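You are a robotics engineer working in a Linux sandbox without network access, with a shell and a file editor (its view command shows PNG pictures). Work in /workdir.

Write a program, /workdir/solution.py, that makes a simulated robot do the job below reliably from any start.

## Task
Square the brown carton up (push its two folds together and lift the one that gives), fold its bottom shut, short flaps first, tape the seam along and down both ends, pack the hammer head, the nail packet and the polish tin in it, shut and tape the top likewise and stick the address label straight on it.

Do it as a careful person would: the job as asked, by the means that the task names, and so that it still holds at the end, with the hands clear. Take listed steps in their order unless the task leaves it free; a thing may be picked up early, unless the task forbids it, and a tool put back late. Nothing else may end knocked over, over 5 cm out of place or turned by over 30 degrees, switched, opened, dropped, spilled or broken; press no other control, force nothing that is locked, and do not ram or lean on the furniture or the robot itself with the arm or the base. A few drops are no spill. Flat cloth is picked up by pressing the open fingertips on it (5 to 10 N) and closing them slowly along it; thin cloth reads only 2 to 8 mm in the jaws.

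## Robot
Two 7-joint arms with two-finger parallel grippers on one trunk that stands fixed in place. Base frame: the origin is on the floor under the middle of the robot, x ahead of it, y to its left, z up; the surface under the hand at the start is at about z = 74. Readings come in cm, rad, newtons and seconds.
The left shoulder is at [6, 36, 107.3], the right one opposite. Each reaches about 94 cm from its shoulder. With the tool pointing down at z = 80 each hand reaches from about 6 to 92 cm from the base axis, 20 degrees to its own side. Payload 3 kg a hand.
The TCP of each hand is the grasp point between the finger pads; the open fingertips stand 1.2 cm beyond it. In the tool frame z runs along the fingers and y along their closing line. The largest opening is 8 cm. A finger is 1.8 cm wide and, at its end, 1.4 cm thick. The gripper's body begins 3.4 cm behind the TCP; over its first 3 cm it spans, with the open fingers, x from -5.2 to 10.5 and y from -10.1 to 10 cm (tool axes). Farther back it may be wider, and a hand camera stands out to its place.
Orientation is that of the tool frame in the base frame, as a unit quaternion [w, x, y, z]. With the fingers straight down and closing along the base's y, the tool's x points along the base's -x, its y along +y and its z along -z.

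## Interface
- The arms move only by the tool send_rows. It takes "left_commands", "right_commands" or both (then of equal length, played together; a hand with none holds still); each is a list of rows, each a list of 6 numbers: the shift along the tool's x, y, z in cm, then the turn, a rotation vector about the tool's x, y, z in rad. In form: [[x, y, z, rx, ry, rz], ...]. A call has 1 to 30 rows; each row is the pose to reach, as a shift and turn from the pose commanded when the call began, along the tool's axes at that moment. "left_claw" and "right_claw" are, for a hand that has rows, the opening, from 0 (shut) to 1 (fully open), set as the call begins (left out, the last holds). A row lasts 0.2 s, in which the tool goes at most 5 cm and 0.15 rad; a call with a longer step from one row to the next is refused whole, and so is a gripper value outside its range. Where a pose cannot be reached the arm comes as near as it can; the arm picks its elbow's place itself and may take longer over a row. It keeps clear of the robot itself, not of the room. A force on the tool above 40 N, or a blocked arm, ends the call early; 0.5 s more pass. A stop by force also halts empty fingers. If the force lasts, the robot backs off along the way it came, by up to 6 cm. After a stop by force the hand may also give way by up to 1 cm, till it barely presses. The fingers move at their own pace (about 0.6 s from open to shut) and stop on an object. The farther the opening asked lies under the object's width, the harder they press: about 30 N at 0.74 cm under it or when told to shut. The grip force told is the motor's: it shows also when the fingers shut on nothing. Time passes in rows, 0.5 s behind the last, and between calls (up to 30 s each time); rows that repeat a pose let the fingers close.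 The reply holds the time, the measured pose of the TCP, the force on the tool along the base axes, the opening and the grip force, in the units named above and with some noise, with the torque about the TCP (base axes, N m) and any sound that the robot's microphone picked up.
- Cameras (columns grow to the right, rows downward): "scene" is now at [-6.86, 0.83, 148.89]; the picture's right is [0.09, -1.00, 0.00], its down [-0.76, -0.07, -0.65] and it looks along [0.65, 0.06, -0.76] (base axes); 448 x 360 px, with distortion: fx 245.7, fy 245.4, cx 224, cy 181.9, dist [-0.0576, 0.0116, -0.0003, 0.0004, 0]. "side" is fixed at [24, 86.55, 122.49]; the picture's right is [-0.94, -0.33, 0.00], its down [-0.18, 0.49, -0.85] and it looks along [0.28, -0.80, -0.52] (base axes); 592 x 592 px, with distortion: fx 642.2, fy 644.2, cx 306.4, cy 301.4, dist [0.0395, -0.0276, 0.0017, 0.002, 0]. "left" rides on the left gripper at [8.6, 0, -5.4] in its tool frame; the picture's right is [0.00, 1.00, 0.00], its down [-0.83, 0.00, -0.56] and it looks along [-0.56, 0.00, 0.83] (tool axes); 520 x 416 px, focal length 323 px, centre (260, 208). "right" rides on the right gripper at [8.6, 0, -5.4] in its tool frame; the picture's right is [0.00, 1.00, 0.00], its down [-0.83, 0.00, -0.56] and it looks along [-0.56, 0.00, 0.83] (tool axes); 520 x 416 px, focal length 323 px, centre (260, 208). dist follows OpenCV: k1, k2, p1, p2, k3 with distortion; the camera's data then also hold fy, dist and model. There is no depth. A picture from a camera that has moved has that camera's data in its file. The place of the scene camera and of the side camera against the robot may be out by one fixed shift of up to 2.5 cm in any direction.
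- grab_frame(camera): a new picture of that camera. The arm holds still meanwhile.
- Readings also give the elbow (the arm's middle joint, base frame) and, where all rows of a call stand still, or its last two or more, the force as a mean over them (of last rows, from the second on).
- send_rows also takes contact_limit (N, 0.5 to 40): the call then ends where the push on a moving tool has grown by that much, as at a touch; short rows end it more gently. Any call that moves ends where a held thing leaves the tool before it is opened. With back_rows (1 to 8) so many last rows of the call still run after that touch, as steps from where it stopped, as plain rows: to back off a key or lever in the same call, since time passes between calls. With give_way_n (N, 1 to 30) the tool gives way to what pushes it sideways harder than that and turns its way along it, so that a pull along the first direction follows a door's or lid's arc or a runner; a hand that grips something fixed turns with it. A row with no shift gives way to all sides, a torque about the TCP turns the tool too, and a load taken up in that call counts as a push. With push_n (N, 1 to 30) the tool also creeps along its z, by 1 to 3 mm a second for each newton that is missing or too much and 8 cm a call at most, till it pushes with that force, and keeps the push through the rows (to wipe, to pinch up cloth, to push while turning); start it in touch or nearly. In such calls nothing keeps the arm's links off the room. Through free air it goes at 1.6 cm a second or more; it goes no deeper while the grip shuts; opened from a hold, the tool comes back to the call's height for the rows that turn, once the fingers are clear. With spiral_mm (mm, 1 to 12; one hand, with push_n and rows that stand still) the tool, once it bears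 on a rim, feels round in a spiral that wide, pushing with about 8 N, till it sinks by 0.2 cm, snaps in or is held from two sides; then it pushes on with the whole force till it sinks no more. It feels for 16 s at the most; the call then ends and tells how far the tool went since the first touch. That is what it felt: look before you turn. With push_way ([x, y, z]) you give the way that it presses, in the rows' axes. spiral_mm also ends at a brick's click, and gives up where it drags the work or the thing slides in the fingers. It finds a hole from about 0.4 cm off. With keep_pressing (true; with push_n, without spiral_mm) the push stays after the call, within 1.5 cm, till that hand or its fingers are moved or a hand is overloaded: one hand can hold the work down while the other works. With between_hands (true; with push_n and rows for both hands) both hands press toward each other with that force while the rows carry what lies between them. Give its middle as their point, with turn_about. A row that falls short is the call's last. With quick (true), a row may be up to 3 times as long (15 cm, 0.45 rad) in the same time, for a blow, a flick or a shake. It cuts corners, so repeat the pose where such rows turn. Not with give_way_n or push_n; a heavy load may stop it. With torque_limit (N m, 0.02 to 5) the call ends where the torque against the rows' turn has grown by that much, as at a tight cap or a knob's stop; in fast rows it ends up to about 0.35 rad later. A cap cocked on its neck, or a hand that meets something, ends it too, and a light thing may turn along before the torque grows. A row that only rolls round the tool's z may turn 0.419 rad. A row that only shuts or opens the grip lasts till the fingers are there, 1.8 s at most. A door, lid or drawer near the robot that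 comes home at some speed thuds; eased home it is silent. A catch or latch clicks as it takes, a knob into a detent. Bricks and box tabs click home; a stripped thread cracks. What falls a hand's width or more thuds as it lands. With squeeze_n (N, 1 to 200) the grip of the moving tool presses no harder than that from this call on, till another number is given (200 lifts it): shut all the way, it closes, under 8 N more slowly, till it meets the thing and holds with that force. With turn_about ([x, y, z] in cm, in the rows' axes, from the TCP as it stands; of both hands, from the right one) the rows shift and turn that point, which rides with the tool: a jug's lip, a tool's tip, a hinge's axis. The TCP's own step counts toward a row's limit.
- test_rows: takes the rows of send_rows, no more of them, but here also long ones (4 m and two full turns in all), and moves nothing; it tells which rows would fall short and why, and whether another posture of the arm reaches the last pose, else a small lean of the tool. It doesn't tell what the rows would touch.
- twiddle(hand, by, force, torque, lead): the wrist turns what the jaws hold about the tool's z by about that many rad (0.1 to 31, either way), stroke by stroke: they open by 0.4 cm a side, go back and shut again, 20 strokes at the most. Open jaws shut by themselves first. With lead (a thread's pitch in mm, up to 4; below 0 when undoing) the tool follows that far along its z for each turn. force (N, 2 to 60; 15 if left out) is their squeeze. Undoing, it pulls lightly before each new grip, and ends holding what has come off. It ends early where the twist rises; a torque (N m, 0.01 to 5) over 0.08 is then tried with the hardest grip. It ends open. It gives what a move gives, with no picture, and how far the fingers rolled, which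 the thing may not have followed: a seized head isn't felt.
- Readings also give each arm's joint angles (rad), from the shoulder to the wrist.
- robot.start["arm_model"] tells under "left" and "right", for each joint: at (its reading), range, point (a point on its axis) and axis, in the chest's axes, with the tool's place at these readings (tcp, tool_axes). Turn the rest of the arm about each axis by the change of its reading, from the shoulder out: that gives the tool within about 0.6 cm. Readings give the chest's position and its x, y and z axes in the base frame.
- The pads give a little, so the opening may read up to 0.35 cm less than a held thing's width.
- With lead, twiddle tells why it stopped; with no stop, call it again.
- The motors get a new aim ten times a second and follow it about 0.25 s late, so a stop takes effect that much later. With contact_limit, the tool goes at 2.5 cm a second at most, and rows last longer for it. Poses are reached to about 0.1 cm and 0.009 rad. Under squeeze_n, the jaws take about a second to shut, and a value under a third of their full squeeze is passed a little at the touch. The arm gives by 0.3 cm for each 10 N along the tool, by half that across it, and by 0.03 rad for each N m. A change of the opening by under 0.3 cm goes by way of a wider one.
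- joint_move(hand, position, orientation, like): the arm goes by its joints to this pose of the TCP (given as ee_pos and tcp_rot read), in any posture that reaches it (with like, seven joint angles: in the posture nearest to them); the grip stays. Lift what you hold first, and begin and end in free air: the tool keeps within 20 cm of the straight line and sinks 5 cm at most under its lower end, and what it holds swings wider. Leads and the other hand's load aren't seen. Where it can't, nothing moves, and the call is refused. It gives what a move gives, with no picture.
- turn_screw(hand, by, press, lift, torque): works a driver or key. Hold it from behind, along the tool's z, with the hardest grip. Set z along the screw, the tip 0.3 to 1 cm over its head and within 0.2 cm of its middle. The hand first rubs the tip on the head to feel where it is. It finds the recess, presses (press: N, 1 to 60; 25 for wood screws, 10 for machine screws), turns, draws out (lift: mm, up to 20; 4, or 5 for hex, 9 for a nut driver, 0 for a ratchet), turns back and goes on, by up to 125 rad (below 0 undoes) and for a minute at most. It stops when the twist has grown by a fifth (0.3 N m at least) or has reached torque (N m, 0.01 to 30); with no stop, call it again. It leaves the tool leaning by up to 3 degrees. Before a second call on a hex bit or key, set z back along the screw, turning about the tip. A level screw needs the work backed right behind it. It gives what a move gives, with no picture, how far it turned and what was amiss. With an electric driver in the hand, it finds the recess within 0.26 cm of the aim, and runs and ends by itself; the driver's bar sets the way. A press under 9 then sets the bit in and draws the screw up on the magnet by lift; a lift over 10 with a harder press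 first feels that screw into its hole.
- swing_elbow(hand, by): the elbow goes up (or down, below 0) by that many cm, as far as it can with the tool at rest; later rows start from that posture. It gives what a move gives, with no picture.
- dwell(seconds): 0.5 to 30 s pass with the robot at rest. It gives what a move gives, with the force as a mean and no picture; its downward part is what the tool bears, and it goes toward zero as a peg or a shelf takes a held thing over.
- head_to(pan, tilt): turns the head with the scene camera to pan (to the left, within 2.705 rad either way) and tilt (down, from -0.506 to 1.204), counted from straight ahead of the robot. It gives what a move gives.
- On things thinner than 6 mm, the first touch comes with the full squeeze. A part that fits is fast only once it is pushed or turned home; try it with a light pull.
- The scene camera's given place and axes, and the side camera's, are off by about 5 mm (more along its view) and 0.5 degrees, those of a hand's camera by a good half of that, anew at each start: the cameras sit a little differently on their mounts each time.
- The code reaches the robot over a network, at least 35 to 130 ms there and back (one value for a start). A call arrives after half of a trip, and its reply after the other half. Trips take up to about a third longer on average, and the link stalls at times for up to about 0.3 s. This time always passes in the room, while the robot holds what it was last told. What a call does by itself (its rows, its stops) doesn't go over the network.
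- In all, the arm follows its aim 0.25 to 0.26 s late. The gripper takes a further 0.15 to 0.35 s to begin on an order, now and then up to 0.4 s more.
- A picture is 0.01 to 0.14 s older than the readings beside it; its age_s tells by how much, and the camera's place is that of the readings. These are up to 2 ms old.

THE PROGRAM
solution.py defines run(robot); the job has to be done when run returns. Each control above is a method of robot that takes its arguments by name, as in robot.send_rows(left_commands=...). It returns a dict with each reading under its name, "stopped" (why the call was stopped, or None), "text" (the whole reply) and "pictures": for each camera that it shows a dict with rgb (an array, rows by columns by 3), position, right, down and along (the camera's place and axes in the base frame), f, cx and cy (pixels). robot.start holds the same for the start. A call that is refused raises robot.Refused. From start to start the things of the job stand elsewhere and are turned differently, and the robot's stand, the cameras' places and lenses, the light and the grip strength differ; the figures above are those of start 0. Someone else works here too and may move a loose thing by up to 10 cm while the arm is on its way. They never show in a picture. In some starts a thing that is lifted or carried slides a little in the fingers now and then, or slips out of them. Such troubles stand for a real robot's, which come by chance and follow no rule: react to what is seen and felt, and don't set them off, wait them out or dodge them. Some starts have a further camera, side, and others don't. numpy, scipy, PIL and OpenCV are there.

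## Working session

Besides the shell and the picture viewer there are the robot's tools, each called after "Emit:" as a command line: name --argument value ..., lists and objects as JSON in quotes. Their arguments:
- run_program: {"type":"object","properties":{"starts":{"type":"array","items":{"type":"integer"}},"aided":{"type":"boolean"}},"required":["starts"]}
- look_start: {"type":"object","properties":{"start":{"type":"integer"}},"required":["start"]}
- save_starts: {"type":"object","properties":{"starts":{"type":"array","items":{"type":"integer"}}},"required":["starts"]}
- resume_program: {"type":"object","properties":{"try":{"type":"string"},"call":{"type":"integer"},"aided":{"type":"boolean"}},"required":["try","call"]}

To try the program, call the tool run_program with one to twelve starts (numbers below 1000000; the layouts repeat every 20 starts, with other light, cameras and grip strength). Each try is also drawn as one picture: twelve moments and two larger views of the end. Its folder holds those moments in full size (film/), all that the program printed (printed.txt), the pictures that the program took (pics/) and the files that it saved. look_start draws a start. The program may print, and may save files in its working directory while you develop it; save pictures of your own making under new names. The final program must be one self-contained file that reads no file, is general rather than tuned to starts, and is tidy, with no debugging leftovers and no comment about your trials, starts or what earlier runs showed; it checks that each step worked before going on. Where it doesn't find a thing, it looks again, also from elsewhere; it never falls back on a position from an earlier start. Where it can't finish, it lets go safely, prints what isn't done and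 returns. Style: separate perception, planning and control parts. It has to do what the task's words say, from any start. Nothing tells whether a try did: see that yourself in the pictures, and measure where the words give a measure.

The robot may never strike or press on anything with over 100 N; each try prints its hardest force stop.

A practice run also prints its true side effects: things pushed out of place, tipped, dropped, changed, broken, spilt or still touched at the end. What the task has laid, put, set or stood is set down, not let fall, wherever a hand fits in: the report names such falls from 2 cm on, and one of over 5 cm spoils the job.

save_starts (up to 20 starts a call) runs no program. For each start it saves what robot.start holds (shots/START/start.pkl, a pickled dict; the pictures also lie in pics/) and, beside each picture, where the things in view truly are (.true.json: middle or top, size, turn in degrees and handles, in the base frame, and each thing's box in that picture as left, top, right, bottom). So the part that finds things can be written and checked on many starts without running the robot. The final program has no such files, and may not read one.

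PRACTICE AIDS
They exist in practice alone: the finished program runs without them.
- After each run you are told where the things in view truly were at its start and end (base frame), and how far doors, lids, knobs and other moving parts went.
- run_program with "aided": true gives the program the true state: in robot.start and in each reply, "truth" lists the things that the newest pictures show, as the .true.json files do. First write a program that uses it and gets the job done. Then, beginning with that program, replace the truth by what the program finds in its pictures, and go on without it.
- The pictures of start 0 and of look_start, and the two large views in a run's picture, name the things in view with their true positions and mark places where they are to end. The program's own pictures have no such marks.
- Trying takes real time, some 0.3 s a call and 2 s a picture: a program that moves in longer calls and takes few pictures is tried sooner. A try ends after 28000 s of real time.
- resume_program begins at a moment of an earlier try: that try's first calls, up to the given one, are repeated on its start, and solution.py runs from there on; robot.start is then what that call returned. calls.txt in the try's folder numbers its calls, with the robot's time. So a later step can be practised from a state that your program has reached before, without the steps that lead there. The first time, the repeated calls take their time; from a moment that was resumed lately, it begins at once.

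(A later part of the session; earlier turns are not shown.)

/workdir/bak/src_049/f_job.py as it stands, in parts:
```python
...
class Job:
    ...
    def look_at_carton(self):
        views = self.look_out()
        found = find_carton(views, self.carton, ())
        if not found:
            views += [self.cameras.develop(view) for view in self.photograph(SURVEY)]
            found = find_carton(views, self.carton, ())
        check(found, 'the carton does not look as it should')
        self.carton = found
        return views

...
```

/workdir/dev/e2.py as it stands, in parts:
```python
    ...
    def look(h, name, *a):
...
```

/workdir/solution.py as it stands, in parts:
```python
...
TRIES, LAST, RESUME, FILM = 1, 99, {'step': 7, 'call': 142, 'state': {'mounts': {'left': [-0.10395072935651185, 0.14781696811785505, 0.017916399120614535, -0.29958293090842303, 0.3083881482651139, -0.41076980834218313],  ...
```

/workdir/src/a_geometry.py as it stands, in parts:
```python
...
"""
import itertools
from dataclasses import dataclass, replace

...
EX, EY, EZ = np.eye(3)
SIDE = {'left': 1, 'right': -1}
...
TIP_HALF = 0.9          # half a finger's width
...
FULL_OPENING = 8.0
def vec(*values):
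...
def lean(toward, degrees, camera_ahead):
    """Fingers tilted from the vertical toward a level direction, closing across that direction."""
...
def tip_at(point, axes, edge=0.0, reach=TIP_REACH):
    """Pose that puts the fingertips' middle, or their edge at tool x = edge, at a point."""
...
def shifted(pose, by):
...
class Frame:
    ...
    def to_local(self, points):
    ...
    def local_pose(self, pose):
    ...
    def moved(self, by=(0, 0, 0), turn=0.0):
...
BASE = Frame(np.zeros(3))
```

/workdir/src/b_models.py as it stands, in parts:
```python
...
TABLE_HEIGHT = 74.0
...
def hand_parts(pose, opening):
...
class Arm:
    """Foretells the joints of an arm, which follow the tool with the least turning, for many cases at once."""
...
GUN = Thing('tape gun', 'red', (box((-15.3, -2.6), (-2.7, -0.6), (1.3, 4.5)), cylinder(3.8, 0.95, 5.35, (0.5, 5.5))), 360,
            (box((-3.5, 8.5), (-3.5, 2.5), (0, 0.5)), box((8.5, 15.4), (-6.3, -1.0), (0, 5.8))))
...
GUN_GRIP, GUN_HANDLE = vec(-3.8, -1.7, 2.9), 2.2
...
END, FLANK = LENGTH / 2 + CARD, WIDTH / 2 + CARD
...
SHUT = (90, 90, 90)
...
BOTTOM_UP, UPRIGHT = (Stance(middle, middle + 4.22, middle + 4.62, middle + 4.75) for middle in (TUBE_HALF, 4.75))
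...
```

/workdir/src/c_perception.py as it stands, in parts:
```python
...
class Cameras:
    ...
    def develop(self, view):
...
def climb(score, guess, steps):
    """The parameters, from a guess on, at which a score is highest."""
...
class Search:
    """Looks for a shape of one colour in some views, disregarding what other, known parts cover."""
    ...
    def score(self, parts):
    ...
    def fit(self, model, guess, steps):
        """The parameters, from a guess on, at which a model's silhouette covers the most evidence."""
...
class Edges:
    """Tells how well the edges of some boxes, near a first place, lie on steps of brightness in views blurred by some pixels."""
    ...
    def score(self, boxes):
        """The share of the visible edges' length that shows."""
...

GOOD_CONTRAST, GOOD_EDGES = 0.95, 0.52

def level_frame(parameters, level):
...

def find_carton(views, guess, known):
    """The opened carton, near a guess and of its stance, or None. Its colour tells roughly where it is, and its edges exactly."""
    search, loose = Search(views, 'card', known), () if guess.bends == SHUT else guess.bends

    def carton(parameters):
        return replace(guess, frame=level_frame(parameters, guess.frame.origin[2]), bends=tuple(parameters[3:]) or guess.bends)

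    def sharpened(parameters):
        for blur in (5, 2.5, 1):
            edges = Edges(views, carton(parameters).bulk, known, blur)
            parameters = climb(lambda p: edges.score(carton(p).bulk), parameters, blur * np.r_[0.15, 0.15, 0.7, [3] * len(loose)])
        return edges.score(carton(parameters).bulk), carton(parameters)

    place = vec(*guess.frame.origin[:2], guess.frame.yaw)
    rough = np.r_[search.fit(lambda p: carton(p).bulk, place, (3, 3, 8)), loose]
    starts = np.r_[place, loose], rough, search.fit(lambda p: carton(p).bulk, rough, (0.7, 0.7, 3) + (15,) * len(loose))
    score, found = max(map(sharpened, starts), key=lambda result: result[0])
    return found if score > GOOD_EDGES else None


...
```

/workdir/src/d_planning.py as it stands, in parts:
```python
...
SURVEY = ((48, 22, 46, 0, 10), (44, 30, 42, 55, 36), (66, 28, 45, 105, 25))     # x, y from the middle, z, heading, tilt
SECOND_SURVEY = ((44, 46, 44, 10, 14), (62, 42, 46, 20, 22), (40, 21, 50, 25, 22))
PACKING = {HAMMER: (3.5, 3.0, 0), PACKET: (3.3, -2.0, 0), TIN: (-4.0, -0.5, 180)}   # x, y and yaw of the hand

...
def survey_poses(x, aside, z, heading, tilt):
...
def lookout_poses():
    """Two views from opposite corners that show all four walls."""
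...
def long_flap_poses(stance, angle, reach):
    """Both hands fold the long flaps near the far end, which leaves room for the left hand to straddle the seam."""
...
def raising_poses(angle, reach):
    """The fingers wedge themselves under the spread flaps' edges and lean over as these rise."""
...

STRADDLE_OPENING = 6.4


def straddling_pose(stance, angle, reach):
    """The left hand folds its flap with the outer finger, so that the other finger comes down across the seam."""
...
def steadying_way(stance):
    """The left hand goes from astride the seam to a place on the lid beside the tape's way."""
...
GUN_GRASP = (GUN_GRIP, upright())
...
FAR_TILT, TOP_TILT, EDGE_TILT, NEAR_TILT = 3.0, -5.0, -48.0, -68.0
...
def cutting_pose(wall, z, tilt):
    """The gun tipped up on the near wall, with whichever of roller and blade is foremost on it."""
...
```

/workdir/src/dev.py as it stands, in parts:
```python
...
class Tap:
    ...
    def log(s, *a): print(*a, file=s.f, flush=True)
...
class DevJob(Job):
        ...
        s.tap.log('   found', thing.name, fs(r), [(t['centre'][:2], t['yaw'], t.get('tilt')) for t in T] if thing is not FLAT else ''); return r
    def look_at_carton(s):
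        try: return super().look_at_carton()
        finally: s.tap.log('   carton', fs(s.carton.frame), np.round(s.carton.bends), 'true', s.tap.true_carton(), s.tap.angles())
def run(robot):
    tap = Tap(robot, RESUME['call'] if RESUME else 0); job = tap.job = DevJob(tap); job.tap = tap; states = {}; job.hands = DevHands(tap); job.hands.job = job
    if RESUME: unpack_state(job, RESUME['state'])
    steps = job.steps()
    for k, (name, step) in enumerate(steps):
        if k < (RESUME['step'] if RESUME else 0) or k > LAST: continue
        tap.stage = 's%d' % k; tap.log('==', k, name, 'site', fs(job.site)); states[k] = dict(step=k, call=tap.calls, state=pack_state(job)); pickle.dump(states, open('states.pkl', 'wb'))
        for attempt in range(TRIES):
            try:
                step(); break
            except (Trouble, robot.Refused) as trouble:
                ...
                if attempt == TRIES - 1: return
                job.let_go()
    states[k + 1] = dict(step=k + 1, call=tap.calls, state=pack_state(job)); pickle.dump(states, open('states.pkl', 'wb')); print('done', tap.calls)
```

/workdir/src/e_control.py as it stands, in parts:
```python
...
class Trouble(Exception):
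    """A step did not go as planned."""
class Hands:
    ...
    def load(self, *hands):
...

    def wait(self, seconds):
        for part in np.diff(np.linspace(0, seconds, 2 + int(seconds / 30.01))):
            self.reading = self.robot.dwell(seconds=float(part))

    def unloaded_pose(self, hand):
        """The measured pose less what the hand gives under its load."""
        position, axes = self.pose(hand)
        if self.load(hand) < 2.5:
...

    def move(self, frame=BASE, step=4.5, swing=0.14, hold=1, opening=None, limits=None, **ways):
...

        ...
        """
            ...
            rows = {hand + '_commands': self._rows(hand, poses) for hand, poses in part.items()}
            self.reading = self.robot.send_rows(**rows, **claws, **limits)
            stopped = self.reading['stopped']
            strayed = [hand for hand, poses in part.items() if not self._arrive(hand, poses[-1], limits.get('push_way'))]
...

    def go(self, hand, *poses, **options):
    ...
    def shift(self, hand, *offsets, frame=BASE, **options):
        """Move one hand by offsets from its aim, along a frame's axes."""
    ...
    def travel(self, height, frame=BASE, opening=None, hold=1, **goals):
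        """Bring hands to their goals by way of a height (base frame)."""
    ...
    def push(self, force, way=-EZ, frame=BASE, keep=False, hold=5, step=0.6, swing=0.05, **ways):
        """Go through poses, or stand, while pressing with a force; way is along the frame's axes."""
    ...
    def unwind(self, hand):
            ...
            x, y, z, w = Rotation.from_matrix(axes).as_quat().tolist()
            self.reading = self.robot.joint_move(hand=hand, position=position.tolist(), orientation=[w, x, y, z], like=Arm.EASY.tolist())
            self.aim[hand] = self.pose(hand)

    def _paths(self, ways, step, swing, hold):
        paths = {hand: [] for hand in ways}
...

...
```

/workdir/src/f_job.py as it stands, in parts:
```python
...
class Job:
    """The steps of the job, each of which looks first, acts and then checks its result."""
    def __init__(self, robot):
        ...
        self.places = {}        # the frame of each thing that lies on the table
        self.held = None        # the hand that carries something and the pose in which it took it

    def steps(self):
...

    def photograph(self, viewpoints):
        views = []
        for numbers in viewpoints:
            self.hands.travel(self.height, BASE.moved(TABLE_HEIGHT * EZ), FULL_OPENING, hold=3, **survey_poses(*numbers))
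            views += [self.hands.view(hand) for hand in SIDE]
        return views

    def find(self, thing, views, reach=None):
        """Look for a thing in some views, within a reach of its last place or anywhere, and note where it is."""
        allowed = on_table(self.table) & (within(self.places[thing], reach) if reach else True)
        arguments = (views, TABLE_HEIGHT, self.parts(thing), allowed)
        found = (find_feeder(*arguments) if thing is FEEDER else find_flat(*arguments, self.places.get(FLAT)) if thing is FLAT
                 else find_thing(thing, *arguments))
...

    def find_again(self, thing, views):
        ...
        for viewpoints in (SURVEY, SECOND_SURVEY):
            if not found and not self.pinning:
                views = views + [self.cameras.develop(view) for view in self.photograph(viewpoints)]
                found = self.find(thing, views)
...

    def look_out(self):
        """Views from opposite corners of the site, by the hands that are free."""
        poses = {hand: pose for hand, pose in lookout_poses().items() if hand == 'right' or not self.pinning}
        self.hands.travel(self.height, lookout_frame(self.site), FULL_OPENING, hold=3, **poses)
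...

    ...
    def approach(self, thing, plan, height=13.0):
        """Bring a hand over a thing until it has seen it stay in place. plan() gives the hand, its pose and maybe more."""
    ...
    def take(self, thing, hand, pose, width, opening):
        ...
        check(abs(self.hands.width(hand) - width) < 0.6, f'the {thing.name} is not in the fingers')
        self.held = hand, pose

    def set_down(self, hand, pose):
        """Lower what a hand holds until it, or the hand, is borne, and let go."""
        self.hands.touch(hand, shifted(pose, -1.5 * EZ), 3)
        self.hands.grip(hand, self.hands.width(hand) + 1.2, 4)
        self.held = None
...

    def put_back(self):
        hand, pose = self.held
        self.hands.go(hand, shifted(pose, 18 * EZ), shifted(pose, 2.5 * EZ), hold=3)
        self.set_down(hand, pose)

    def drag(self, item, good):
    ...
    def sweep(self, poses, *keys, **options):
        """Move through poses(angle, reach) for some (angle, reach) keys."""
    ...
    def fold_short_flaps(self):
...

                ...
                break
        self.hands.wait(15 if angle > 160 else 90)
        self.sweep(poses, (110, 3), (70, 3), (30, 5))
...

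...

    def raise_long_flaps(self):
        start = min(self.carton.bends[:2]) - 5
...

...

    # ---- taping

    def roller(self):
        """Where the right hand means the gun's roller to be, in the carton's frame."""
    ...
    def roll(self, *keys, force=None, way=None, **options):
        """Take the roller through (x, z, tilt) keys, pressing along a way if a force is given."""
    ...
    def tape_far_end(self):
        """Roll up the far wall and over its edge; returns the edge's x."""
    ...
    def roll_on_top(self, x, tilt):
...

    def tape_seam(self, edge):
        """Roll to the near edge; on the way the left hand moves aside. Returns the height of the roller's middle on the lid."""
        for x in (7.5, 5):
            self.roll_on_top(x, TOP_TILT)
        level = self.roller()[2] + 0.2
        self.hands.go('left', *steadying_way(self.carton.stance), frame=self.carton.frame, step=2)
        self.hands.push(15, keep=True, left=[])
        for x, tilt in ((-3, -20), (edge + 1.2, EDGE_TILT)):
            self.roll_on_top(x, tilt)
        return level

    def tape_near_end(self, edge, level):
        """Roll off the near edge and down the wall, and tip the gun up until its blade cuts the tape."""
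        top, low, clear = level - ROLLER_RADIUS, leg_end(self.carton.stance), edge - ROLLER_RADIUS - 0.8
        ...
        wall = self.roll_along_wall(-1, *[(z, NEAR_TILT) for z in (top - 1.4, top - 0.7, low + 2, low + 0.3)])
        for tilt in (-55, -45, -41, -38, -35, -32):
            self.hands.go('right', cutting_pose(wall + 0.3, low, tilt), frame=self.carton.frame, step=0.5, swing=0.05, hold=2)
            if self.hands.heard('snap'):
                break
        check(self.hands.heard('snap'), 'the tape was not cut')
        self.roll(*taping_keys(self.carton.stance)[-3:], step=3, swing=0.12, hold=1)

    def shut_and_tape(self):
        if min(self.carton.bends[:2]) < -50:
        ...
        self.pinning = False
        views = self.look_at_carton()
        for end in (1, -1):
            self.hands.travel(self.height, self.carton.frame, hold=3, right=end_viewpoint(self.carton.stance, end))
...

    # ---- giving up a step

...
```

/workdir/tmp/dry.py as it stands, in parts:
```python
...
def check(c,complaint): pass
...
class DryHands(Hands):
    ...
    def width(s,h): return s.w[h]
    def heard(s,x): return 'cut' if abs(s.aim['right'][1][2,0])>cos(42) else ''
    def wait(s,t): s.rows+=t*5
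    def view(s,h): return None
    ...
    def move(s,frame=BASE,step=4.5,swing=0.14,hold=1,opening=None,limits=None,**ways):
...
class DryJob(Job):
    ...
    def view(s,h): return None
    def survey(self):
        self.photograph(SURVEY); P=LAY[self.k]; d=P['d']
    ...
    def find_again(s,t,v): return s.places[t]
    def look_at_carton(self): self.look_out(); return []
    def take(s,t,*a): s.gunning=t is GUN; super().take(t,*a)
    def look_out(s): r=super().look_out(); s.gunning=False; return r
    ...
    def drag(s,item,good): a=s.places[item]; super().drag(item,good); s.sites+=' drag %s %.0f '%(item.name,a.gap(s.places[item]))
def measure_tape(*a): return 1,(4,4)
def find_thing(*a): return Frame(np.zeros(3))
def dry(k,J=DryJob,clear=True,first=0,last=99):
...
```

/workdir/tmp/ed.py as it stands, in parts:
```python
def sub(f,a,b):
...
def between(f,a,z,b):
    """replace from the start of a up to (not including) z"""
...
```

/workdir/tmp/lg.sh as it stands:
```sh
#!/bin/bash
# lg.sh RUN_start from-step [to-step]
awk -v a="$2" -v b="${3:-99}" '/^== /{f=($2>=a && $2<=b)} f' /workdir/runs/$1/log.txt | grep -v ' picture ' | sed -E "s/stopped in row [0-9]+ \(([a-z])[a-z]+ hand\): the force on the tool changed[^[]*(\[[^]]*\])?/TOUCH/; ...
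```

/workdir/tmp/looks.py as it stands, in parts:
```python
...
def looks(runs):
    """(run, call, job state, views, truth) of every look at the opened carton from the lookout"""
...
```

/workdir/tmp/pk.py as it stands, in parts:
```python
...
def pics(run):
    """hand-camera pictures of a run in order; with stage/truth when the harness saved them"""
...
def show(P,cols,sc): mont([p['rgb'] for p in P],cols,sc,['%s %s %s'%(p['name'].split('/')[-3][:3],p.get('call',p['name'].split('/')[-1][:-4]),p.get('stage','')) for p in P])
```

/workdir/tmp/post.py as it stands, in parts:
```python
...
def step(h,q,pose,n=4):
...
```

View /workdir/tmp/m.png

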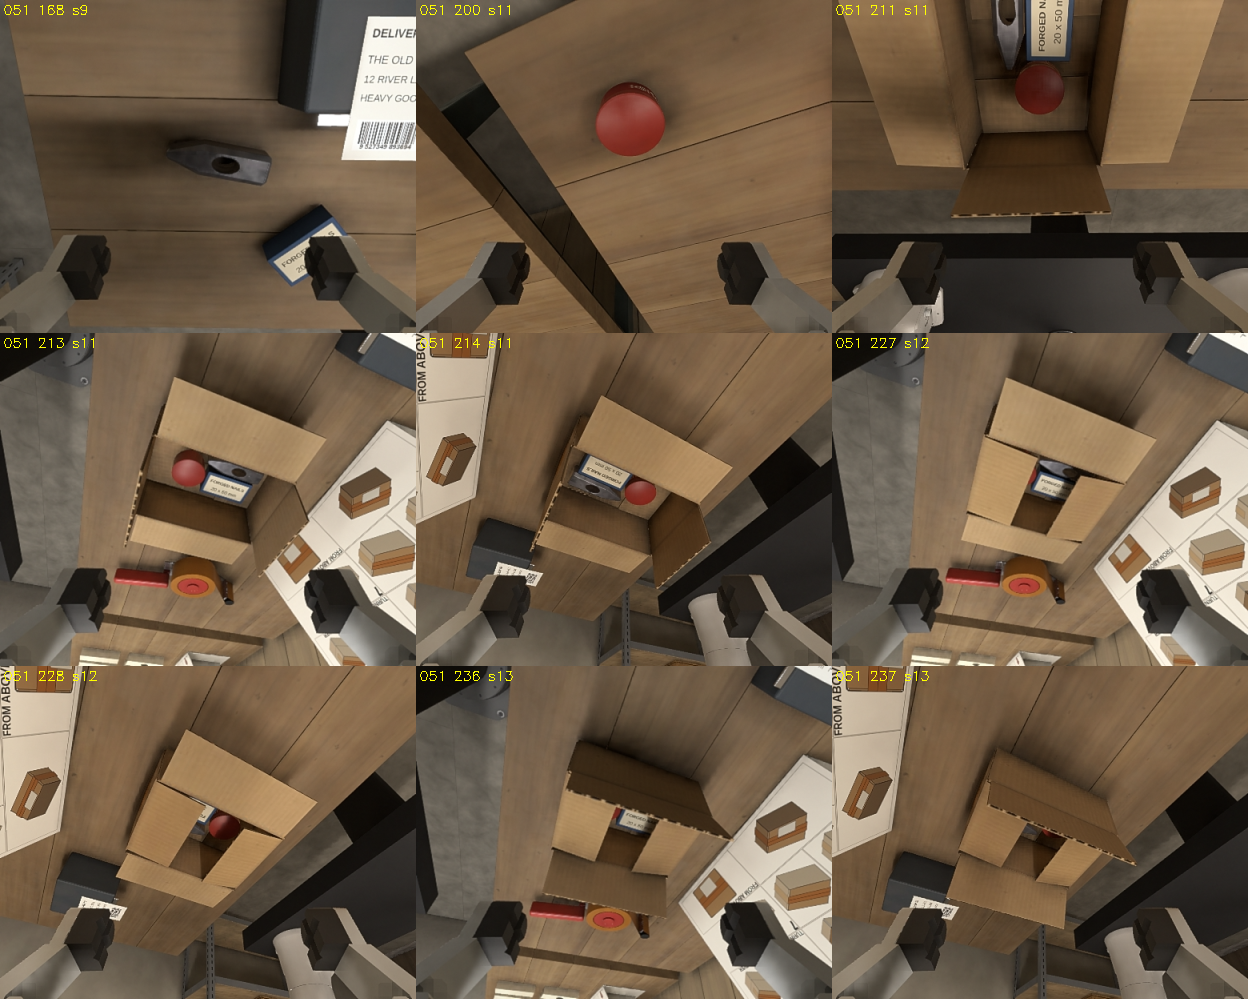

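```bash
cd /workdir
python - <<'E'
exec(open('/workdir/tmp/ed.py').read())
# ---- perception: several guesses, bends kept near the guess
between('c','def find_carton(','def measure_tape','''def fit_carton(views, guess, known):
    """The opened carton near a guess, and how well it fits. Its colour tells roughly where it is, and its edges exactly."""
    search, loose = Search(views, 'card', known), () if guess.bends == SHUT else guess.bends

    def carton(parameters):
        return replace(guess, frame=level_frame(parameters, guess.frame.origin[2]), bends=tuple(parameters[3:]) or guess.bends)

    def sharpened(parameters):
        def merit(p):
            return edges.score(carton(p).bulk) - 0.0015 * np.abs(p[3:] - loose).sum()

        for blur in (5, 2.5, 1):
            edges = Edges(views, carton(parameters).bulk, known, blur)
            parameters = climb(merit, parameters, blur * np.r_[0.15, 0.15, 0.7, [3] * len(loose)])
        return merit(parameters), carton(parameters)

    place = vec(*guess.frame.origin[:2], guess.frame.yaw)
    rough = np.r_[search.fit(lambda p: carton(p).bulk, place, (3, 3, 8)), loose]
    starts = np.r_[place, loose], rough, search.fit(lambda p: carton(p).bulk, rough, (0.7, 0.7, 3) + (15,) * len(loose))
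    return max(map(sharpened, starts), key=lambda fit: fit[0])


def find_carton(views, guesses, known):
    """The opened carton in whichever of some states fits best, or None."""
    merit, found = max((fit_carton(views, guess, known) for guess in guesses), key=lambda fit: fit[0])
    return found if merit > GOOD_EDGES else None


''')
sub('c','0.95, 0.52','0.95, 0.5')
# ---- planning
sub('d','''STRADDLE_OPENING = 6.4
''','''def holding_pose(height):
    """The open left hand reaches over its spread flap, with a finger on each short top flap."""
    return tip_at((0, 3.6, UPRIGHT.short_hinge + height), lean(-EY, 18, False), TIP_HALF)


STRADDLE_OPENING = 6.4
''')
sub('d','HAMMER: (3.5, 3.0, 0)','HAMMER: (3.5, 2.7, 0)')
# ---- job
between('f','''    def photograph(self''','''    def find(self''','''    def photograph(self, viewpoints):
        views = []
        for numbers in viewpoints:
            poses = self.for_free_hands(survey_poses(*numbers))
            self.hands.travel(self.height, BASE.moved(TABLE_HEIGHT * EZ), FULL_OPENING, hold=3, **poses)
            views += [self.hands.view(hand) for hand in poses]
        return views

    def for_free_hands(self, poses):
        return {hand: pose for hand, pose in poses.items() if hand == 'right' or not self.pinning}

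''')
sub('f','if not found and not self.pinning:\n                views = views','if not found:\n                views = views')
sub('f',"poses = {hand: pose for hand, pose in lookout_poses().items() if hand == 'right' or not self.pinning}","poses = self.for_free_hands(lookout_poses())")
between('f','''    def look_at_carton(self''','''    def survey(self''','''    def look_at_carton(self, *alternatives):
        """Find the carton as it should be, or else in one of some other states; returns the views."""
        guesses, views = (self.carton, *alternatives), self.look_out()
        known = hand_parts(self.hands.pose('left'), self.hands.width('left')) if self.pinning else ()
        found = find_carton(views, guesses, known)
        if not found:
            views += [self.cameras.develop(view) for view in self.photograph(SURVEY)]
            found = find_carton(views, guesses, known)
        check(found, 'the carton does not look as it should')
        self.carton = found
        return views

''')
sub('f',"        self.held = None        # the hand that carries something and the pose in which it took it\n",
"        self.held = None        # the hand that carries something, and that thing\n        self.rests = {}         # where each thing lay that was taken up and is not back yet\n")
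sub('f',"        self.held = hand, pose\n","        self.held = hand, thing, self.rests.setdefault(thing, self.places[thing]).pose(self.places[thing].local_pose(pose))\n")
sub('f',"# the hand that carries something, and that thing","# the hand that carries something, that thing and the pose for putting it back")
sub('f',"self.hands.width(hand) + 1.2, 4)","self.hands.width(hand) + 1.0, 4)")
sub('f','''        hand, pose = self.held
        self.hands.go(hand, shifted(pose, 18 * EZ), shifted(pose, 2.5 * EZ), hold=3)
        self.set_down(hand, pose)
''','''        hand, thing, pose = self.held
        self.hands.go(hand, shifted(pose, 18 * EZ), shifted(pose, 2.5 * EZ), hold=3)
        self.set_down(hand, pose)
        self.places[thing] = self.rests.pop(thing)
''')
sub('f',"self.hands.wait(15 if angle > 160 else 90)","self.hands.wait(15)")
between('f','''    def raise_long_flaps(self''','''    # ---- taping''','''    def fold_long_flaps(self, *which):
        """Raise the long flaps on the sides of some hands if they are spread, fold them and hold them down."""
        def raising(*key):
            return {hand: raising_poses(*key)[hand] for hand in which}

        def folding(*key):
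            return {hand: long_flap_poses(self.carton.stance, *key)[hand] for hand in which}

        start = min(bend for hand, bend in zip(SIDE, self.carton.bends) if hand in which)
        if start < -50:
            self.hands.travel(self.height, self.carton.frame, 4, **raising(-102, 8))
            self.sweep(raising, *[(angle, np.interp(angle, (-75, -40), (6.4, 5.5))) for angle in np.linspace(-102, 8, 9)])
            self.hands.wait(5)
            self.sweep(raising, (-15, 5.5), (-35, 5.5), (-45, 8.5))
        start = np.clip(start, -20, 0) - 22
        self.hands.travel(self.height, self.carton.frame, 1.0, **folding(start, 9))
        self.sweep(folding, (start, 5.5))
        jammed = self.sweep(folding, (-10, 5.5), (15, 5), (30, 5), (45, 5), (60, 5), (75, 4.6), limits={'contact_limit': 16})
        check(not jammed, 'the long flaps catch on the short ones')
        self.sweep(folding, (85, 4.2), (93, 4))
        self.hands.wait(10)

    def shut_long_flaps(self):
        """Fold both long flaps, and end with the left hand pressing on both, astride the seam."""
        hands, frame, stance = self.hands, self.carton.frame, self.carton.stance

        def straddle(*key):
            return {'left': straddling_pose(stance, *key)}

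        if self.carton.bends[0] < -50:
            # The contents keep the short flaps from being creased enough to stay level, so one hand holds them down.
            hands.travel(self.height, frame, FULL_OPENING, left=holding_pose(3))
            hands.go('left', holding_pose(-0.7), frame=frame, step=0.8)
            self.fold_long_flaps('right')
            hands.push(12, keep=True, right=[])
            hands.shift('left', (0, 1, 3), (0, 9, 10), frame=frame)
            self.fold_long_flaps('left')
        else:
            self.fold_long_flaps('left', 'right')
            hands.push(12, keep=True, right=[])
        hands.go('left', *[long_flap_poses(stance, *key)['left'] for key in ((60, 5), (30, 5), (0, 6), (-10, 8))], frame=frame, step=1.0)
        hands.travel(frame.origin[2] + stance.top + 10, frame, STRADDLE_OPENING, **straddle(-10, 8))
        self.sweep(straddle, (-5, 6), (20, 5.2), (40, 5), (60, 4.5), (75, 4.2), (88, 3.8))
        self.pin()
        check(abs(frame.to_local(hands.pose('left')[0])[2] - straddle(90, 3.8)['left'][0][2]) < 0.7, 'the long flaps do not lie flat')
        hands.shift('right', (1, -1, 3), (3, -8, 8), frame=frame)
        self.carton = replace(self.carton, bends=SHUT)

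    def pin(self):
        self.hands.push(17, keep=True, left=[])
        self.pinning = True

''')
between('f','''    def tape_seam(self''','''    def tape_near_end''','''    def tape_seam(self, edge):
        """Roll to the near edge; on the way the left hand moves aside. Returns the height of the roller's middle on the lid."""
        for x in (7.5, 5):
            self.roll_on_top(x, TOP_TILT)
        level, way = self.roller()[2] + 0.2, steadying_way(self.carton.stance)
        if self.carton.frame.to_local(self.hands.aim['left'][0])[1] < 3:
            self.hands.go('left', *way, frame=self.carton.frame, step=2)
            self.pin()
        for x, tilt in ((-3, -20), (edge + 1.2, EDGE_TILT)):
            self.roll_on_top(x, tilt)
        return level

''')
between('f','''    def shut_and_tape(self''','''        views = self.look_at_carton()
        for end in''','''    def run_gun(self):
        self.look_at_carton()
        hand, pose = self.approach(GUN, lambda: ('right', self.places[GUN].pose(GUN_GRASP)), 17)
        self.take(GUN, hand, pose, GUN_HANDLE, 4.8)
        self.hands.shift(hand, 2 * EZ, (10 + self.carton.stance.top) * EZ, hold=3)
        self.view('right')
        near_edge = self.tape_far_end() - 2 * END
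        self.tape_near_end(near_edge, self.tape_seam(near_edge))
        self.put_back()

    def shut_and_tape(self):
        if self.carton.bends == SHUT:
            self.hands.travel(self.height, self.carton.frame, STRADDLE_OPENING, left=shifted(straddling_pose(self.carton.stance, 90, 3.8), 0.6 * EZ))
            self.pin()
        else:
            self.shut_long_flaps()
        self.persist('run the tape gun over the seam', self.run_gun, self.free_hand)
        self.hands.shift('left', (0, 2, 4), frame=self.carton.frame)
        self.pinning = False
''')
between('f','''    # ---- giving up a step''',None,'''    # ---- trying again

    def persist(self, name, step, recover):
        """Try a step up to three times, with a recovery before each new try."""
        for tried in range(3):
            try:
                if tried:
                    recover()
                return step()
            except Trouble as trouble:
                print(f'Trying to {name}: {trouble}.')
        raise Trouble(f'three tries to {name} failed')

    def free_hand(self):
        """Put back what a hand still carries."""
        if self.held and self.hands.width(self.held[0]) > 1:
            hand, frame = self.held[0], self.carton.frame
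            x, _, z = frame.to_local(self.hands.aim[hand][0])
            self.hands.shift(hand, (np.clip(x / 6, -2, 2), 0, 1), (np.clip(x / 6, -2, 2), 0, max(self.carton.stance.top + 22 - z, 9)), frame=frame, step=2)
            self.put_back()
        self.held = None

    def let_go(self):
        """Put back what a hand still carries and draw both hands out of the work."""
        self.free_hand()
        self.pinning = False
        self.hands.move(step=1.0, **{hand: [shifted(pose, -4 * pose[1][:, 2])] for hand, pose in self.hands.aim.items()})

    def recover(self):
        self.let_go()
        if self.carton and self.carton.stance and max(self.carton.bends[:2]) > 30:
            self.look_at_carton(*[replace(self.carton, bends=bends) for bends in (SHUT, (55, 55, 90))])
        elif self.carton:
            self.look_at_carton()


def run(robot):
    job = Job(robot)
    steps = job.steps()
    try:
        while steps:
            job.persist(*steps[0], job.recover)
            del steps[0]
    except Trouble:
        print('Not done: ' + '; '.join(name for name, _ in steps) + '.')
        with contextlib.suppress(Trouble):
            job.let_go()
''')
sub('a','import itertools\n','import contextlib\nimport itertools\n')
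sub('e','''            self.reading = self.robot.send_rows(**rows, **claws, **limits)
''','''            self._order('send_rows', **rows, **claws, **limits)
''')
sub('e','''            self.reading = self.robot.dwell(seconds=float(part))''','''            self._order('dwell', seconds=float(part))''')
sub('e','''            self.reading = self.robot.joint_move(hand=hand, position=position.tolist(), orientation=[w, x, y, z], like=Arm.EASY.tolist())
''','''            with contextlib.suppress(Trouble):
                self._order('joint_move', hand=hand, position=position.tolist(), orientation=[w, x, y, z], like=Arm.EASY.tolist())
''')
sub('e','''    def _paths(self''','''    def _order(self, control, **arguments):
        try:
            self.reading = getattr(self.robot, control)(**arguments)
        except self.robot.Refused as refusal:
            raise Trouble(f'a move was refused ({refusal})') from refusal

    def _paths(self''')
between('e','''    def wait(self''','''    def unloaded_pose''','''    def wait(self, seconds):
        self._order('dwell', seconds=seconds)

''')
# ---- dev harness
sub('dev','''    def look_at_carton(s):
        try: return super().look_at_carton()''','''    def persist(s, name, step, recover):
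        def logged(f):
            def g():
                try: return f()
                except Trouble as trouble:
                    s.tap.log('   TROUBLE', str(trouble)[:200], [f.name for f in traceback.extract_tb(trouble.__traceback__)][1:]); print('call', s.tap.calls, end=' '); s.troubles += 1
                    if s.troubles >= TRIES: print(name, str(trouble)[:200]); raise StopIteration
                    raise
            return g
        return super().persist(name, logged(step), logged(recover))
    troubles = 0
    def look_at_carton(s, *a):
        try: return super().look_at_carton(*a)''')
between('dev','''        for attempt in range(TRIES):''','''    states[k + 1]''','''        try: job.persist(name, step, job.recover)
        except (StopIteration, Trouble): return
''')
s=open('/workdir/tmp/dry.py').read().replace("def look_at_carton(self):","def look_at_carton(self,*a):"); open('/workdir/tmp/dry.py','w').write(s)
E
python tmp/dry.py 0 && python build.py dev from=051_start3:13
```

```text
0 [0. 0.] site (43.0,14.0,-5.0) drag nail packet 9 (53.0,13.0,2.5) drag hammer head 3  t=836s
    s6 hands 0.94  tape_seam:6
    s10 fixed 0.91 l take:2
    s13 hands 0.94  tape_seam:6
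    s14 fixed -0.10 l label:7 | links -1.11 l label:6
resume 051_start3 call 228
```

Emit:
resume_program --try "051_start3" --call 228 --aided true

```text
start 3: the program ran to its end; ended at 1015 s after 105 calls; force stops 0; side effects: none; picture: runs/052_start3/film.png
truly, at the start (base frame, cm): brown carton middle [53.9, 8.7, 74.2], turned -58.0 degrees; hammer head middle [56.1, 37.5, 75.5], turned 76.0 degrees; brown carton inside top [50.5, 6.6, 81.3], turned -58.0 degrees; nail packet middle [43.3, 29.8, 75.4], turned -48.0 degrees; polish tin middle [42.1, -49.7, 75.6], turned -179.0 degrees; address label middle [62.7, 34.2, 81.5], turned -90.0 degrees; label feeder middle [66.5, 34.3, 77.7], turned -90.0 degrees; brown carton left top flap middle [58.8, 15.3, 74.8], turned to 0.0 degrees (shut 90.0, open 0.0); brown carton back bottom flap middle [54.3, -7.5, 75.1], turned to 0.0 degrees (shut 90.0, open 0.0); brown carton right bottom flap middle [56.3, -9.8, 74.4], turned to -0.0 degrees (shut 90.0, open 0.0); brown carton front top flap middle [60.8, 13.0, 74.2], turned to 0.0 degrees (shut 90.0, open 0.0); brown carton back wall middle [61.3, -3.2, 75.1], turned to 178.0 degrees (shut 90.0, open 0.0); brown carton left wall middle [52.3, 11.2, 74.8], turned to 2.0 degrees (shut 90.0, open 0.0); red tape gun middle [57.4, -26.6, 76.9], turned 10.0 degrees; brown carton right wall middle [62.9, -5.8, 74.4], turned to 2.0 degrees (shut 90.0, open 0.0); brown carton front bottom flap middle [47.0, 4.4, 74.2], turned to 0.0 degrees (shut 90.0, open 0.0)
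truly, at the end (base frame, cm): brown carton middle [53.9, -1.0, 78.7], turned 180.0 degrees; nail packet middle [56.3, 4.5, 76.1], turned 1.0 degrees; polish tin middle [49.5, 5.4, 76.3], turned 22.0 degrees; address label middle [53.7, 10.0, 83.5], turned -91.0 degrees; brown carton back top flap middle [53.4, 9.8, 83.3], turned to 90.3 degrees (shut 90.0, open 0.0); brown carton front top flap middle [53.9, 2.5, 83.3], turned to 90.2 degrees (shut 90.0, open 0.0); brown carton right top flap middle [47.0, 6.3, 82.9], turned to 89.9 degrees (shut 90.0, open 0.0); brown carton left top flap middle [60.3, 6.0, 82.9], turned to 89.9 degrees (shut 90.0, open 0.0); brown carton back wall middle [53.5, 13.3, 78.7], turned to 92.3 degrees (shut 90.0, open 0.0); brown carton right wall middle [43.5, 6.2, 78.7], turned to 87.7 degrees (shut 90.0, open 0.0); brown carton left wall middle [63.8, 6.1, 78.7], turned to 87.7 degrees (shut 90.0, open 0.0); red tape gun middle [57.5, -26.5, 76.9], turned 10.0 degrees; brown carton back bottom flap middle [53.4, 9.8, 74.2], turned to 90.0 degrees (shut 90.0, open 0.0); brown carton front bottom flap middle [53.9, 2.5, 74.2], turned to 90.0 degrees (shut 90.0, open 0.0); brown carton left bottom flap middle [60.3, 6.0, 74.5], turned to 89.6 degrees (shut 90.0, open 0.0); leaflet middle [85.9, 2.8, 87.3], turned -87.0 degrees
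truly, parts that move: brown carton left top flap turns from 90 (shut) to 0 (open) degrees: 0 at the start, 0 to 136.1 on the way, 89.9 at the end; brown carton back bottom flap turns from 90 (shut) to 0 (open) degrees: 0 at the start, 0 to 90.5 on the way, 90 at the end; brown carton right bottom flap turns from 90 (shut) to 0 (open) degrees: -0 at the start, -0 to 95.1 on the way, 89.7 at the end; brown carton front top flap turns from 90 (shut) to 0 (open) degrees: 0 at the start, -154.2 to 90.7 on the way, 90.2 at the end; brown carton back wall turns from 90 (shut) to 0 (open) degrees: 178 at the start, 92.3 to 178 on the way, 92.3 at the end; brown carton left wall turns from 90 (shut) to 0 (open) degrees: 2 at the start, 2 to 87.7 on the way, 87.7 at the end; brown carton right wall turns from 90 (shut) to 0 (open) degrees: 2 at the start, 2 to 87.7 on the way, 87.7 at the end; brown carton front bottom flap turns from 90 (shut) to 0 (open) degrees: 0 at the start, 0 to 90.4 on the way, 90 at the end
tape 1.0 [np.float64(4.5), np.float64(4.5)]
label [0.  3.8 9.5] -0.6836958688466552
done 333
```

```bash
cd /workdir && tmp/lg.sh 052_start3 13 | grep -vE '^[0-9]+ s[0-9]+ [LR]\[[^]]*\] F\[ ?-?[01]\.[0-9]? +-?[01]\.[0-9]? +-?[01]\.[0-9]? ?\] T0.0[0-9] w[0-9.]+ $' | cut -c1-150 | awk 'NR<26 || /carton|s14|NOTE|snap|LIM/' ; python -c "
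import sys; sys.path.insert(0,'tmp')
from pk import *
P=[p for p in pics('052_start3') if p.get('stage') in ('s13','s14')]
print([(p['call'],p['cam']) for p in P]); show(P[2:3]+P[5:],3,0.8)"
```

```text
== 13 shut and tape the top site (53.0,6.0,-2.5)
230 s13 L[-0.1 3.1 9.5] F[-0.1 -0.7 2.9] T0.06 w7.99 
231 s13 L[-0.1 3.1 9.5] F[-2.1 -0.1 3.3] T0.11 w7.96 R[ 0.2 -15.4 6.1] F[-0.8 -0.9 -0.3] T0.03 w4.00 
233 s13 R[0.1 -8.2 14.2] F[0.6 -2. -0.4] T0.04 w4.00 
234 s13 dwel L[-0.1 3.1 9.5] F[-0.1 0.7 1.8] T0.04 w7.99 R[0.1 -8.3 14.2] F[-0.6 -1.3 -0.3] T0.05 w3.99 
237 s13 L[-0.1 3.1 9.5] F[-0.4 -1.1 3.5] T0.04 w7.99 R[ 7.7 -12.5 13.3] F[0.9 -0.1 0.2] T0.02 w0.94 
 near: hands 2.6 fixed 10.6
238 s13 c L[-0.1 3.1 9.5] F[1. 0.6 2.3] T0.03 w7.99 R[7.7 -3.5 12.3] F[2.7 -0.9 3.1] T0.11 w0.96 
239 s13 L[-0.1 3.1 9.5] F[1. 0.5 2.8] T0.04 w7.99 R[7.6 -3.6 11.2] F[-0.6 1.8 4.9] T0.07 w0.95 
240 s13 dwel L[-0.1 3.1 9.5] F[0.9 -0.5 2. ] T0.03 w7.99 R[7.6 -3.6 11.2] F[-0.8 1.4 4.1] T0.04 w0.95 
241 s13 p L[-0.1 3.1 9.5] F[2.1 -0.6 2. ] T0.04 w7.99 R[7.6 -3.6 10.9] F[-2.4 1.2 11.7] T0.09 w0.96 
242 s13 L[0.1 11.9 19.5] F[-0.4 0.1 -0.1] T0.02 w8.00 R[7.6 -3.6 10.9] F[-1.5 0.2 11.5] T0.05 w0.96 
243 s13 L[0. 15.2 5.8] F[-0.8 -0.2 0.9] T0.00 w3.96 R[7.6 -3.6 10.9] F[-2.7 0.6 12. ] T0.07 w0.96 
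244 s13 L[-0.1 8.1 14.2] F[0.8 2.1 -1.5] T0.04 w3.95 R[7.6 -3.7 10.9] F[-0.1 1. 11.7] T0.10 w0.96 
245 s13 dwel L[-0.1 8.1 14.2] F[0.7 2.3 -1.1] T0.07 w3.95 R[7.6 -3.7 10.9] F[0.3 1.5 11.2] T0.05 w0.95 
246 s13 L[-0.1 13.9 14.2] F[-0.5 -0.8 -1.2] T0.04 w3.96 R[7.6 -3.7 10.9] F[-0.7 0.6 11.1] T0.09 w0.95 
247 s13 L[1.9 14.3 16. ] F[-0. -0.4 0.3] T0.01 w0.96 R[7.6 -3.7 10.9] F[0.5 1.1 12.1] T0.04 w0.95 
248 s13 L[1.9 12. 13.5] F[0.2 1.2 -0.2] T0.04 w0.96 R[7.6 -3.7 10.9] F[0.2 1. 12. ] T0.03 w0.95 
249 s13 c L[1.9 3. 12.2] F[1.7 -0.3 4.4] T0.02 w0.93 R[7.6 -3.7 10.9] F[-0.1 1.2 11.7] T0.08 w0.95 
250 s13 L[1.9 3.2 11. ] F[-1.9 -1.4 4.9] T0.02 w0.96 R[7.6 -3.7 10.9] F[-0.7 0.6 11.5] T0.10 w0.95 
251 s13 dwel L[1.9 3.2 11. ] F[-2.1 -2.9 3.6] T0.01 w0.96 R[7.6 -3.7 10.9] F[0.8 0.5 11.5] T0.05 w0.95 
252 s13 L[1.9 9.9 17.8] F[0.7 -0.2 -0.7] T0.03 w0.96 R[7.6 -3.7 10.9] F[-0.3 0.1 12.2] T0.02 w0.95 
253 s13 L[-7.1 5.3 18.1] F[0.5 -0. 0.6] T0.05 w6.31 R[7.6 -3.7 10.9] F[-0.3 0.3 12.1] T0.04 w0.95 
 near: hands 1.8 fixed 12.1
254 s13 L[-7.1 -0.3 11. ] F[1.8 -0.9 3.2] T0.13 w6.32 R[7.6 -3.7 10.9] F[0.5 -0.2 11.7] T0.08 w0.95 
 carton (53.6,6.0,-0.8) [90 90 90] true (53.6,6.2,1.6) bbf=90 btf=90 bw=92 fbf=90 ftf=90 lbf=90 ltf=90 lw=88 rbf=90 rtf=90 rw=88
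290 s13 L[0. 6. 10.8] F[-1.1 -0.5 17.3] T0.16 w6.37 R[-23.9 -0. 18. ] F[-3.6 -1.5 -3.9] T0.67 w2.19 ['snap, rip']
291 s13 L[0. 6. 10.8] F[-0.6 -0.2 18.4] T0.22 w6.37 R[1.3 -4.2 31.2] F[-0.2 -0.1 -3.5] T0.21 w2.23 ['snap']
 carton (53.6,6.1,-0.9) [90 90 90] true (53.6,6.2,2.0) bbf=90 btf=90 bw=92 fbf=90 ftf=90 lbf=90 ltf=90 lw=88 rbf=90 rtf=90 rw=88
 NOTE tape 1.0 [np.float64(4.5), np.float64(4.5)]
308 s14 L[5. 29.1 9.5] F[-2.5 -0.4 7.4] T0.18 w0.06 
317 s14 p R[3. 3. 11.] F[-1.1 -1. 5.2] T0.04 w0.01 
318 s14 L[-3.4 4.8 12.9] F[0.4 0.9 -0.8] T0.06 w1.63 R[3. 3. 11.] F[-1.8 -0.6 4.4] T0.05 w0.01 
319 s14 L[-7.4 8.7 14. ] F[0.3 0.6 0. ] T0.04 w1.63 R[3. 3. 11.] F[-2.1 -1.2 6.1] T0.06 w0.01 
323 s14 p R[3.3 3.8 10.7] F[-1.6 -2.1 5.6] T0.07 w1.56 
325 s14 p R[1.1 3.9 10.8] F[-2.7 -2.2 5. ] T0.04 w1.56 
327 s14 p R[-1. 3.9 10.8] F[-2.7 -1.5 5.5] T0.06 w1.57 
329 s14 p R[-3.2 3.8 10.7] F[-2.4 -2.8 5.9] T0.03 w1.58 
330 s14 L[-6.6 15.1 32.7] F[-1.4 -0.1 0. ] T0.04 w7.97 R[ 8.4 -15.8 32.6] F[0.8 0.5 0.2] T0.06 w7.99 
331 s14 join L[-6.5 15.2 32.8] F[-0.3 -0. 0.1] T0.05 w7.97 R[ 8.3 -15.8 32.6] F[0. -0.1 -0.4] T0.03 w7.99 
 carton (53.6,6.2,-0.5) [90 90 90] true (53.7,6.2,1.6) bbf=90 btf=90 bw=92 fbf=90 ftf=90 lbf=90 ltf=90 lw=88 rbf=90 rtf=90 rw=88
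 NOTE label [0. 3.8 9.5] -0.6836958688466552
[(258, 'right'), (260, 'right'), (265, 'right'), (298, 'left'), (299, 'right'), (301, 'right'), (303, 'right'), (305, 'left'), (310, 'left'), (313, 'left'), (314, 'right'), (332, 'left'), (333, 'right')]
```

View /workdir/tmp/m.png

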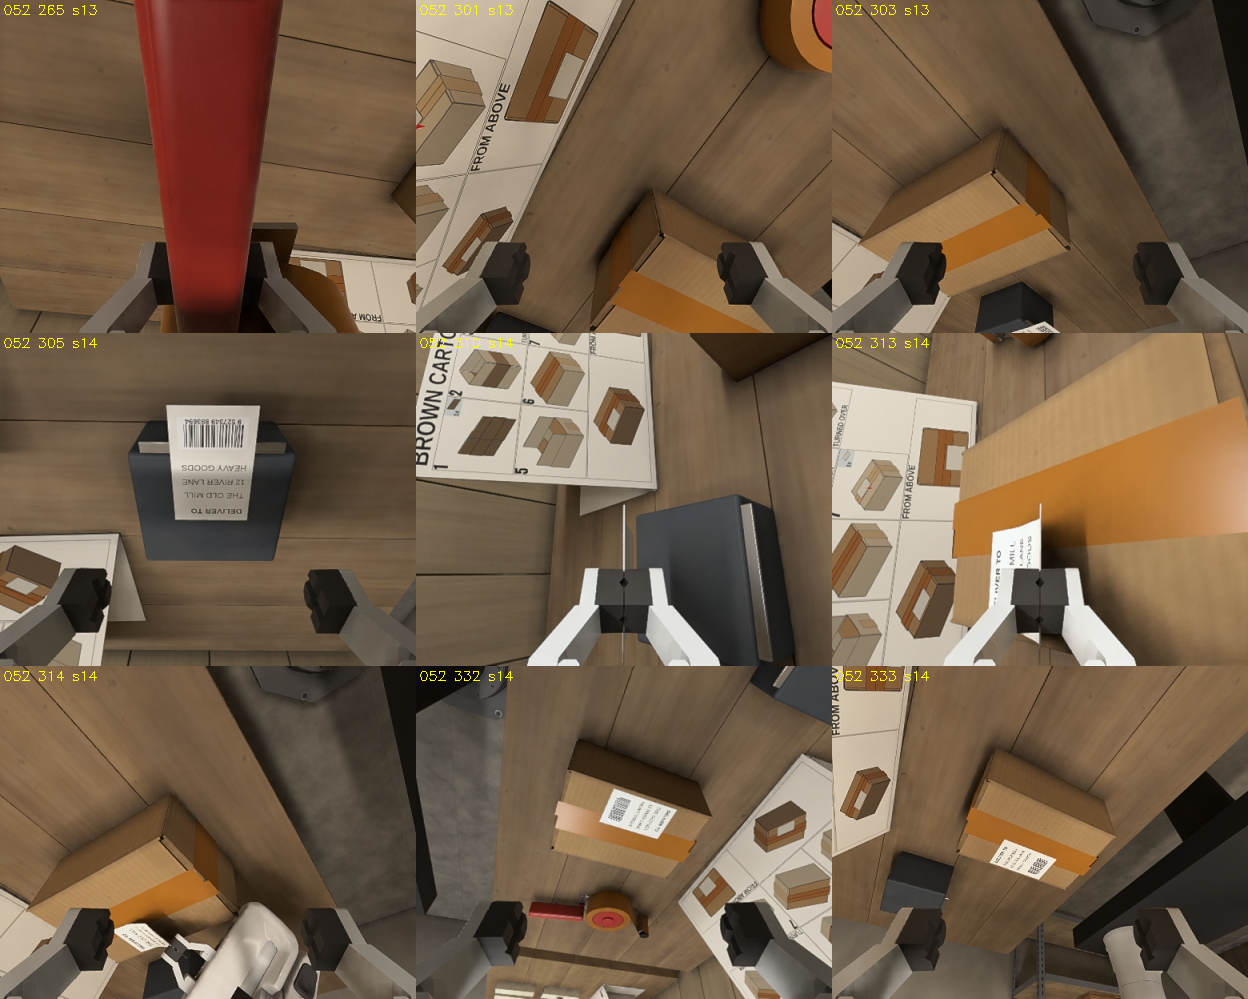

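```bash
cd /workdir && cp -r src bak/src_052
python - <<'E'
exec(open('/workdir/tmp/ed.py').read())
sub('f',"""        for tilt in (-55, -45, -41, -38, -35, -32):
            self.hands.go('right', cutting_pose(wall + 0.3, low, tilt), frame=self.carton.frame, step=0.5, swing=0.05, hold=2)
            if self.hands.heard('snap'):
                break
        check(self.hands.heard('snap'), 'the tape was not cut')
""","""        self.roll((self.roller()[0], low + 1, -55))
        for tilt in (-45, -41, -38, -35, -32):
            self.hands.go('right', cutting_pose(wall + 0.3, low + 1, tilt), frame=self.carton.frame, step=0.5, swing=0.05, hold=2)
            if self.hands.heard('snap'):
                break
        check(self.hands.heard('snap'), 'the tape was not cut')
""")
import pickle
S=pickle.load(open('/workdir/runs/049_start3/states.pkl','rb')); sh=pickle.load(open('/workdir/runs/049_start3/shots.pkl','rb'))[-1]
st=sh['state']; st['carton']=(st['carton'][0],[90,90,90],st['carton'][2]); S[6]=dict(step=6,call=138,state=st); pickle.dump(S,open('/workdir/runs/049_start3/states.pkl','wb'))
E
python build.py dev from=049_start3:6 last=6
(export OMP_NUM_THREADS=1; python tmp/dry.py 1 2 4 6 7 8 9 10 11 > tmp/dry_a.txt 2>&1 &  python tmp/dry.py 12 13 14 15 16 17 18 19 3 5 > tmp/dry_b.txt 2>&1 &) ; sleep 1
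```

```text
resume 049_start3 call 138
```

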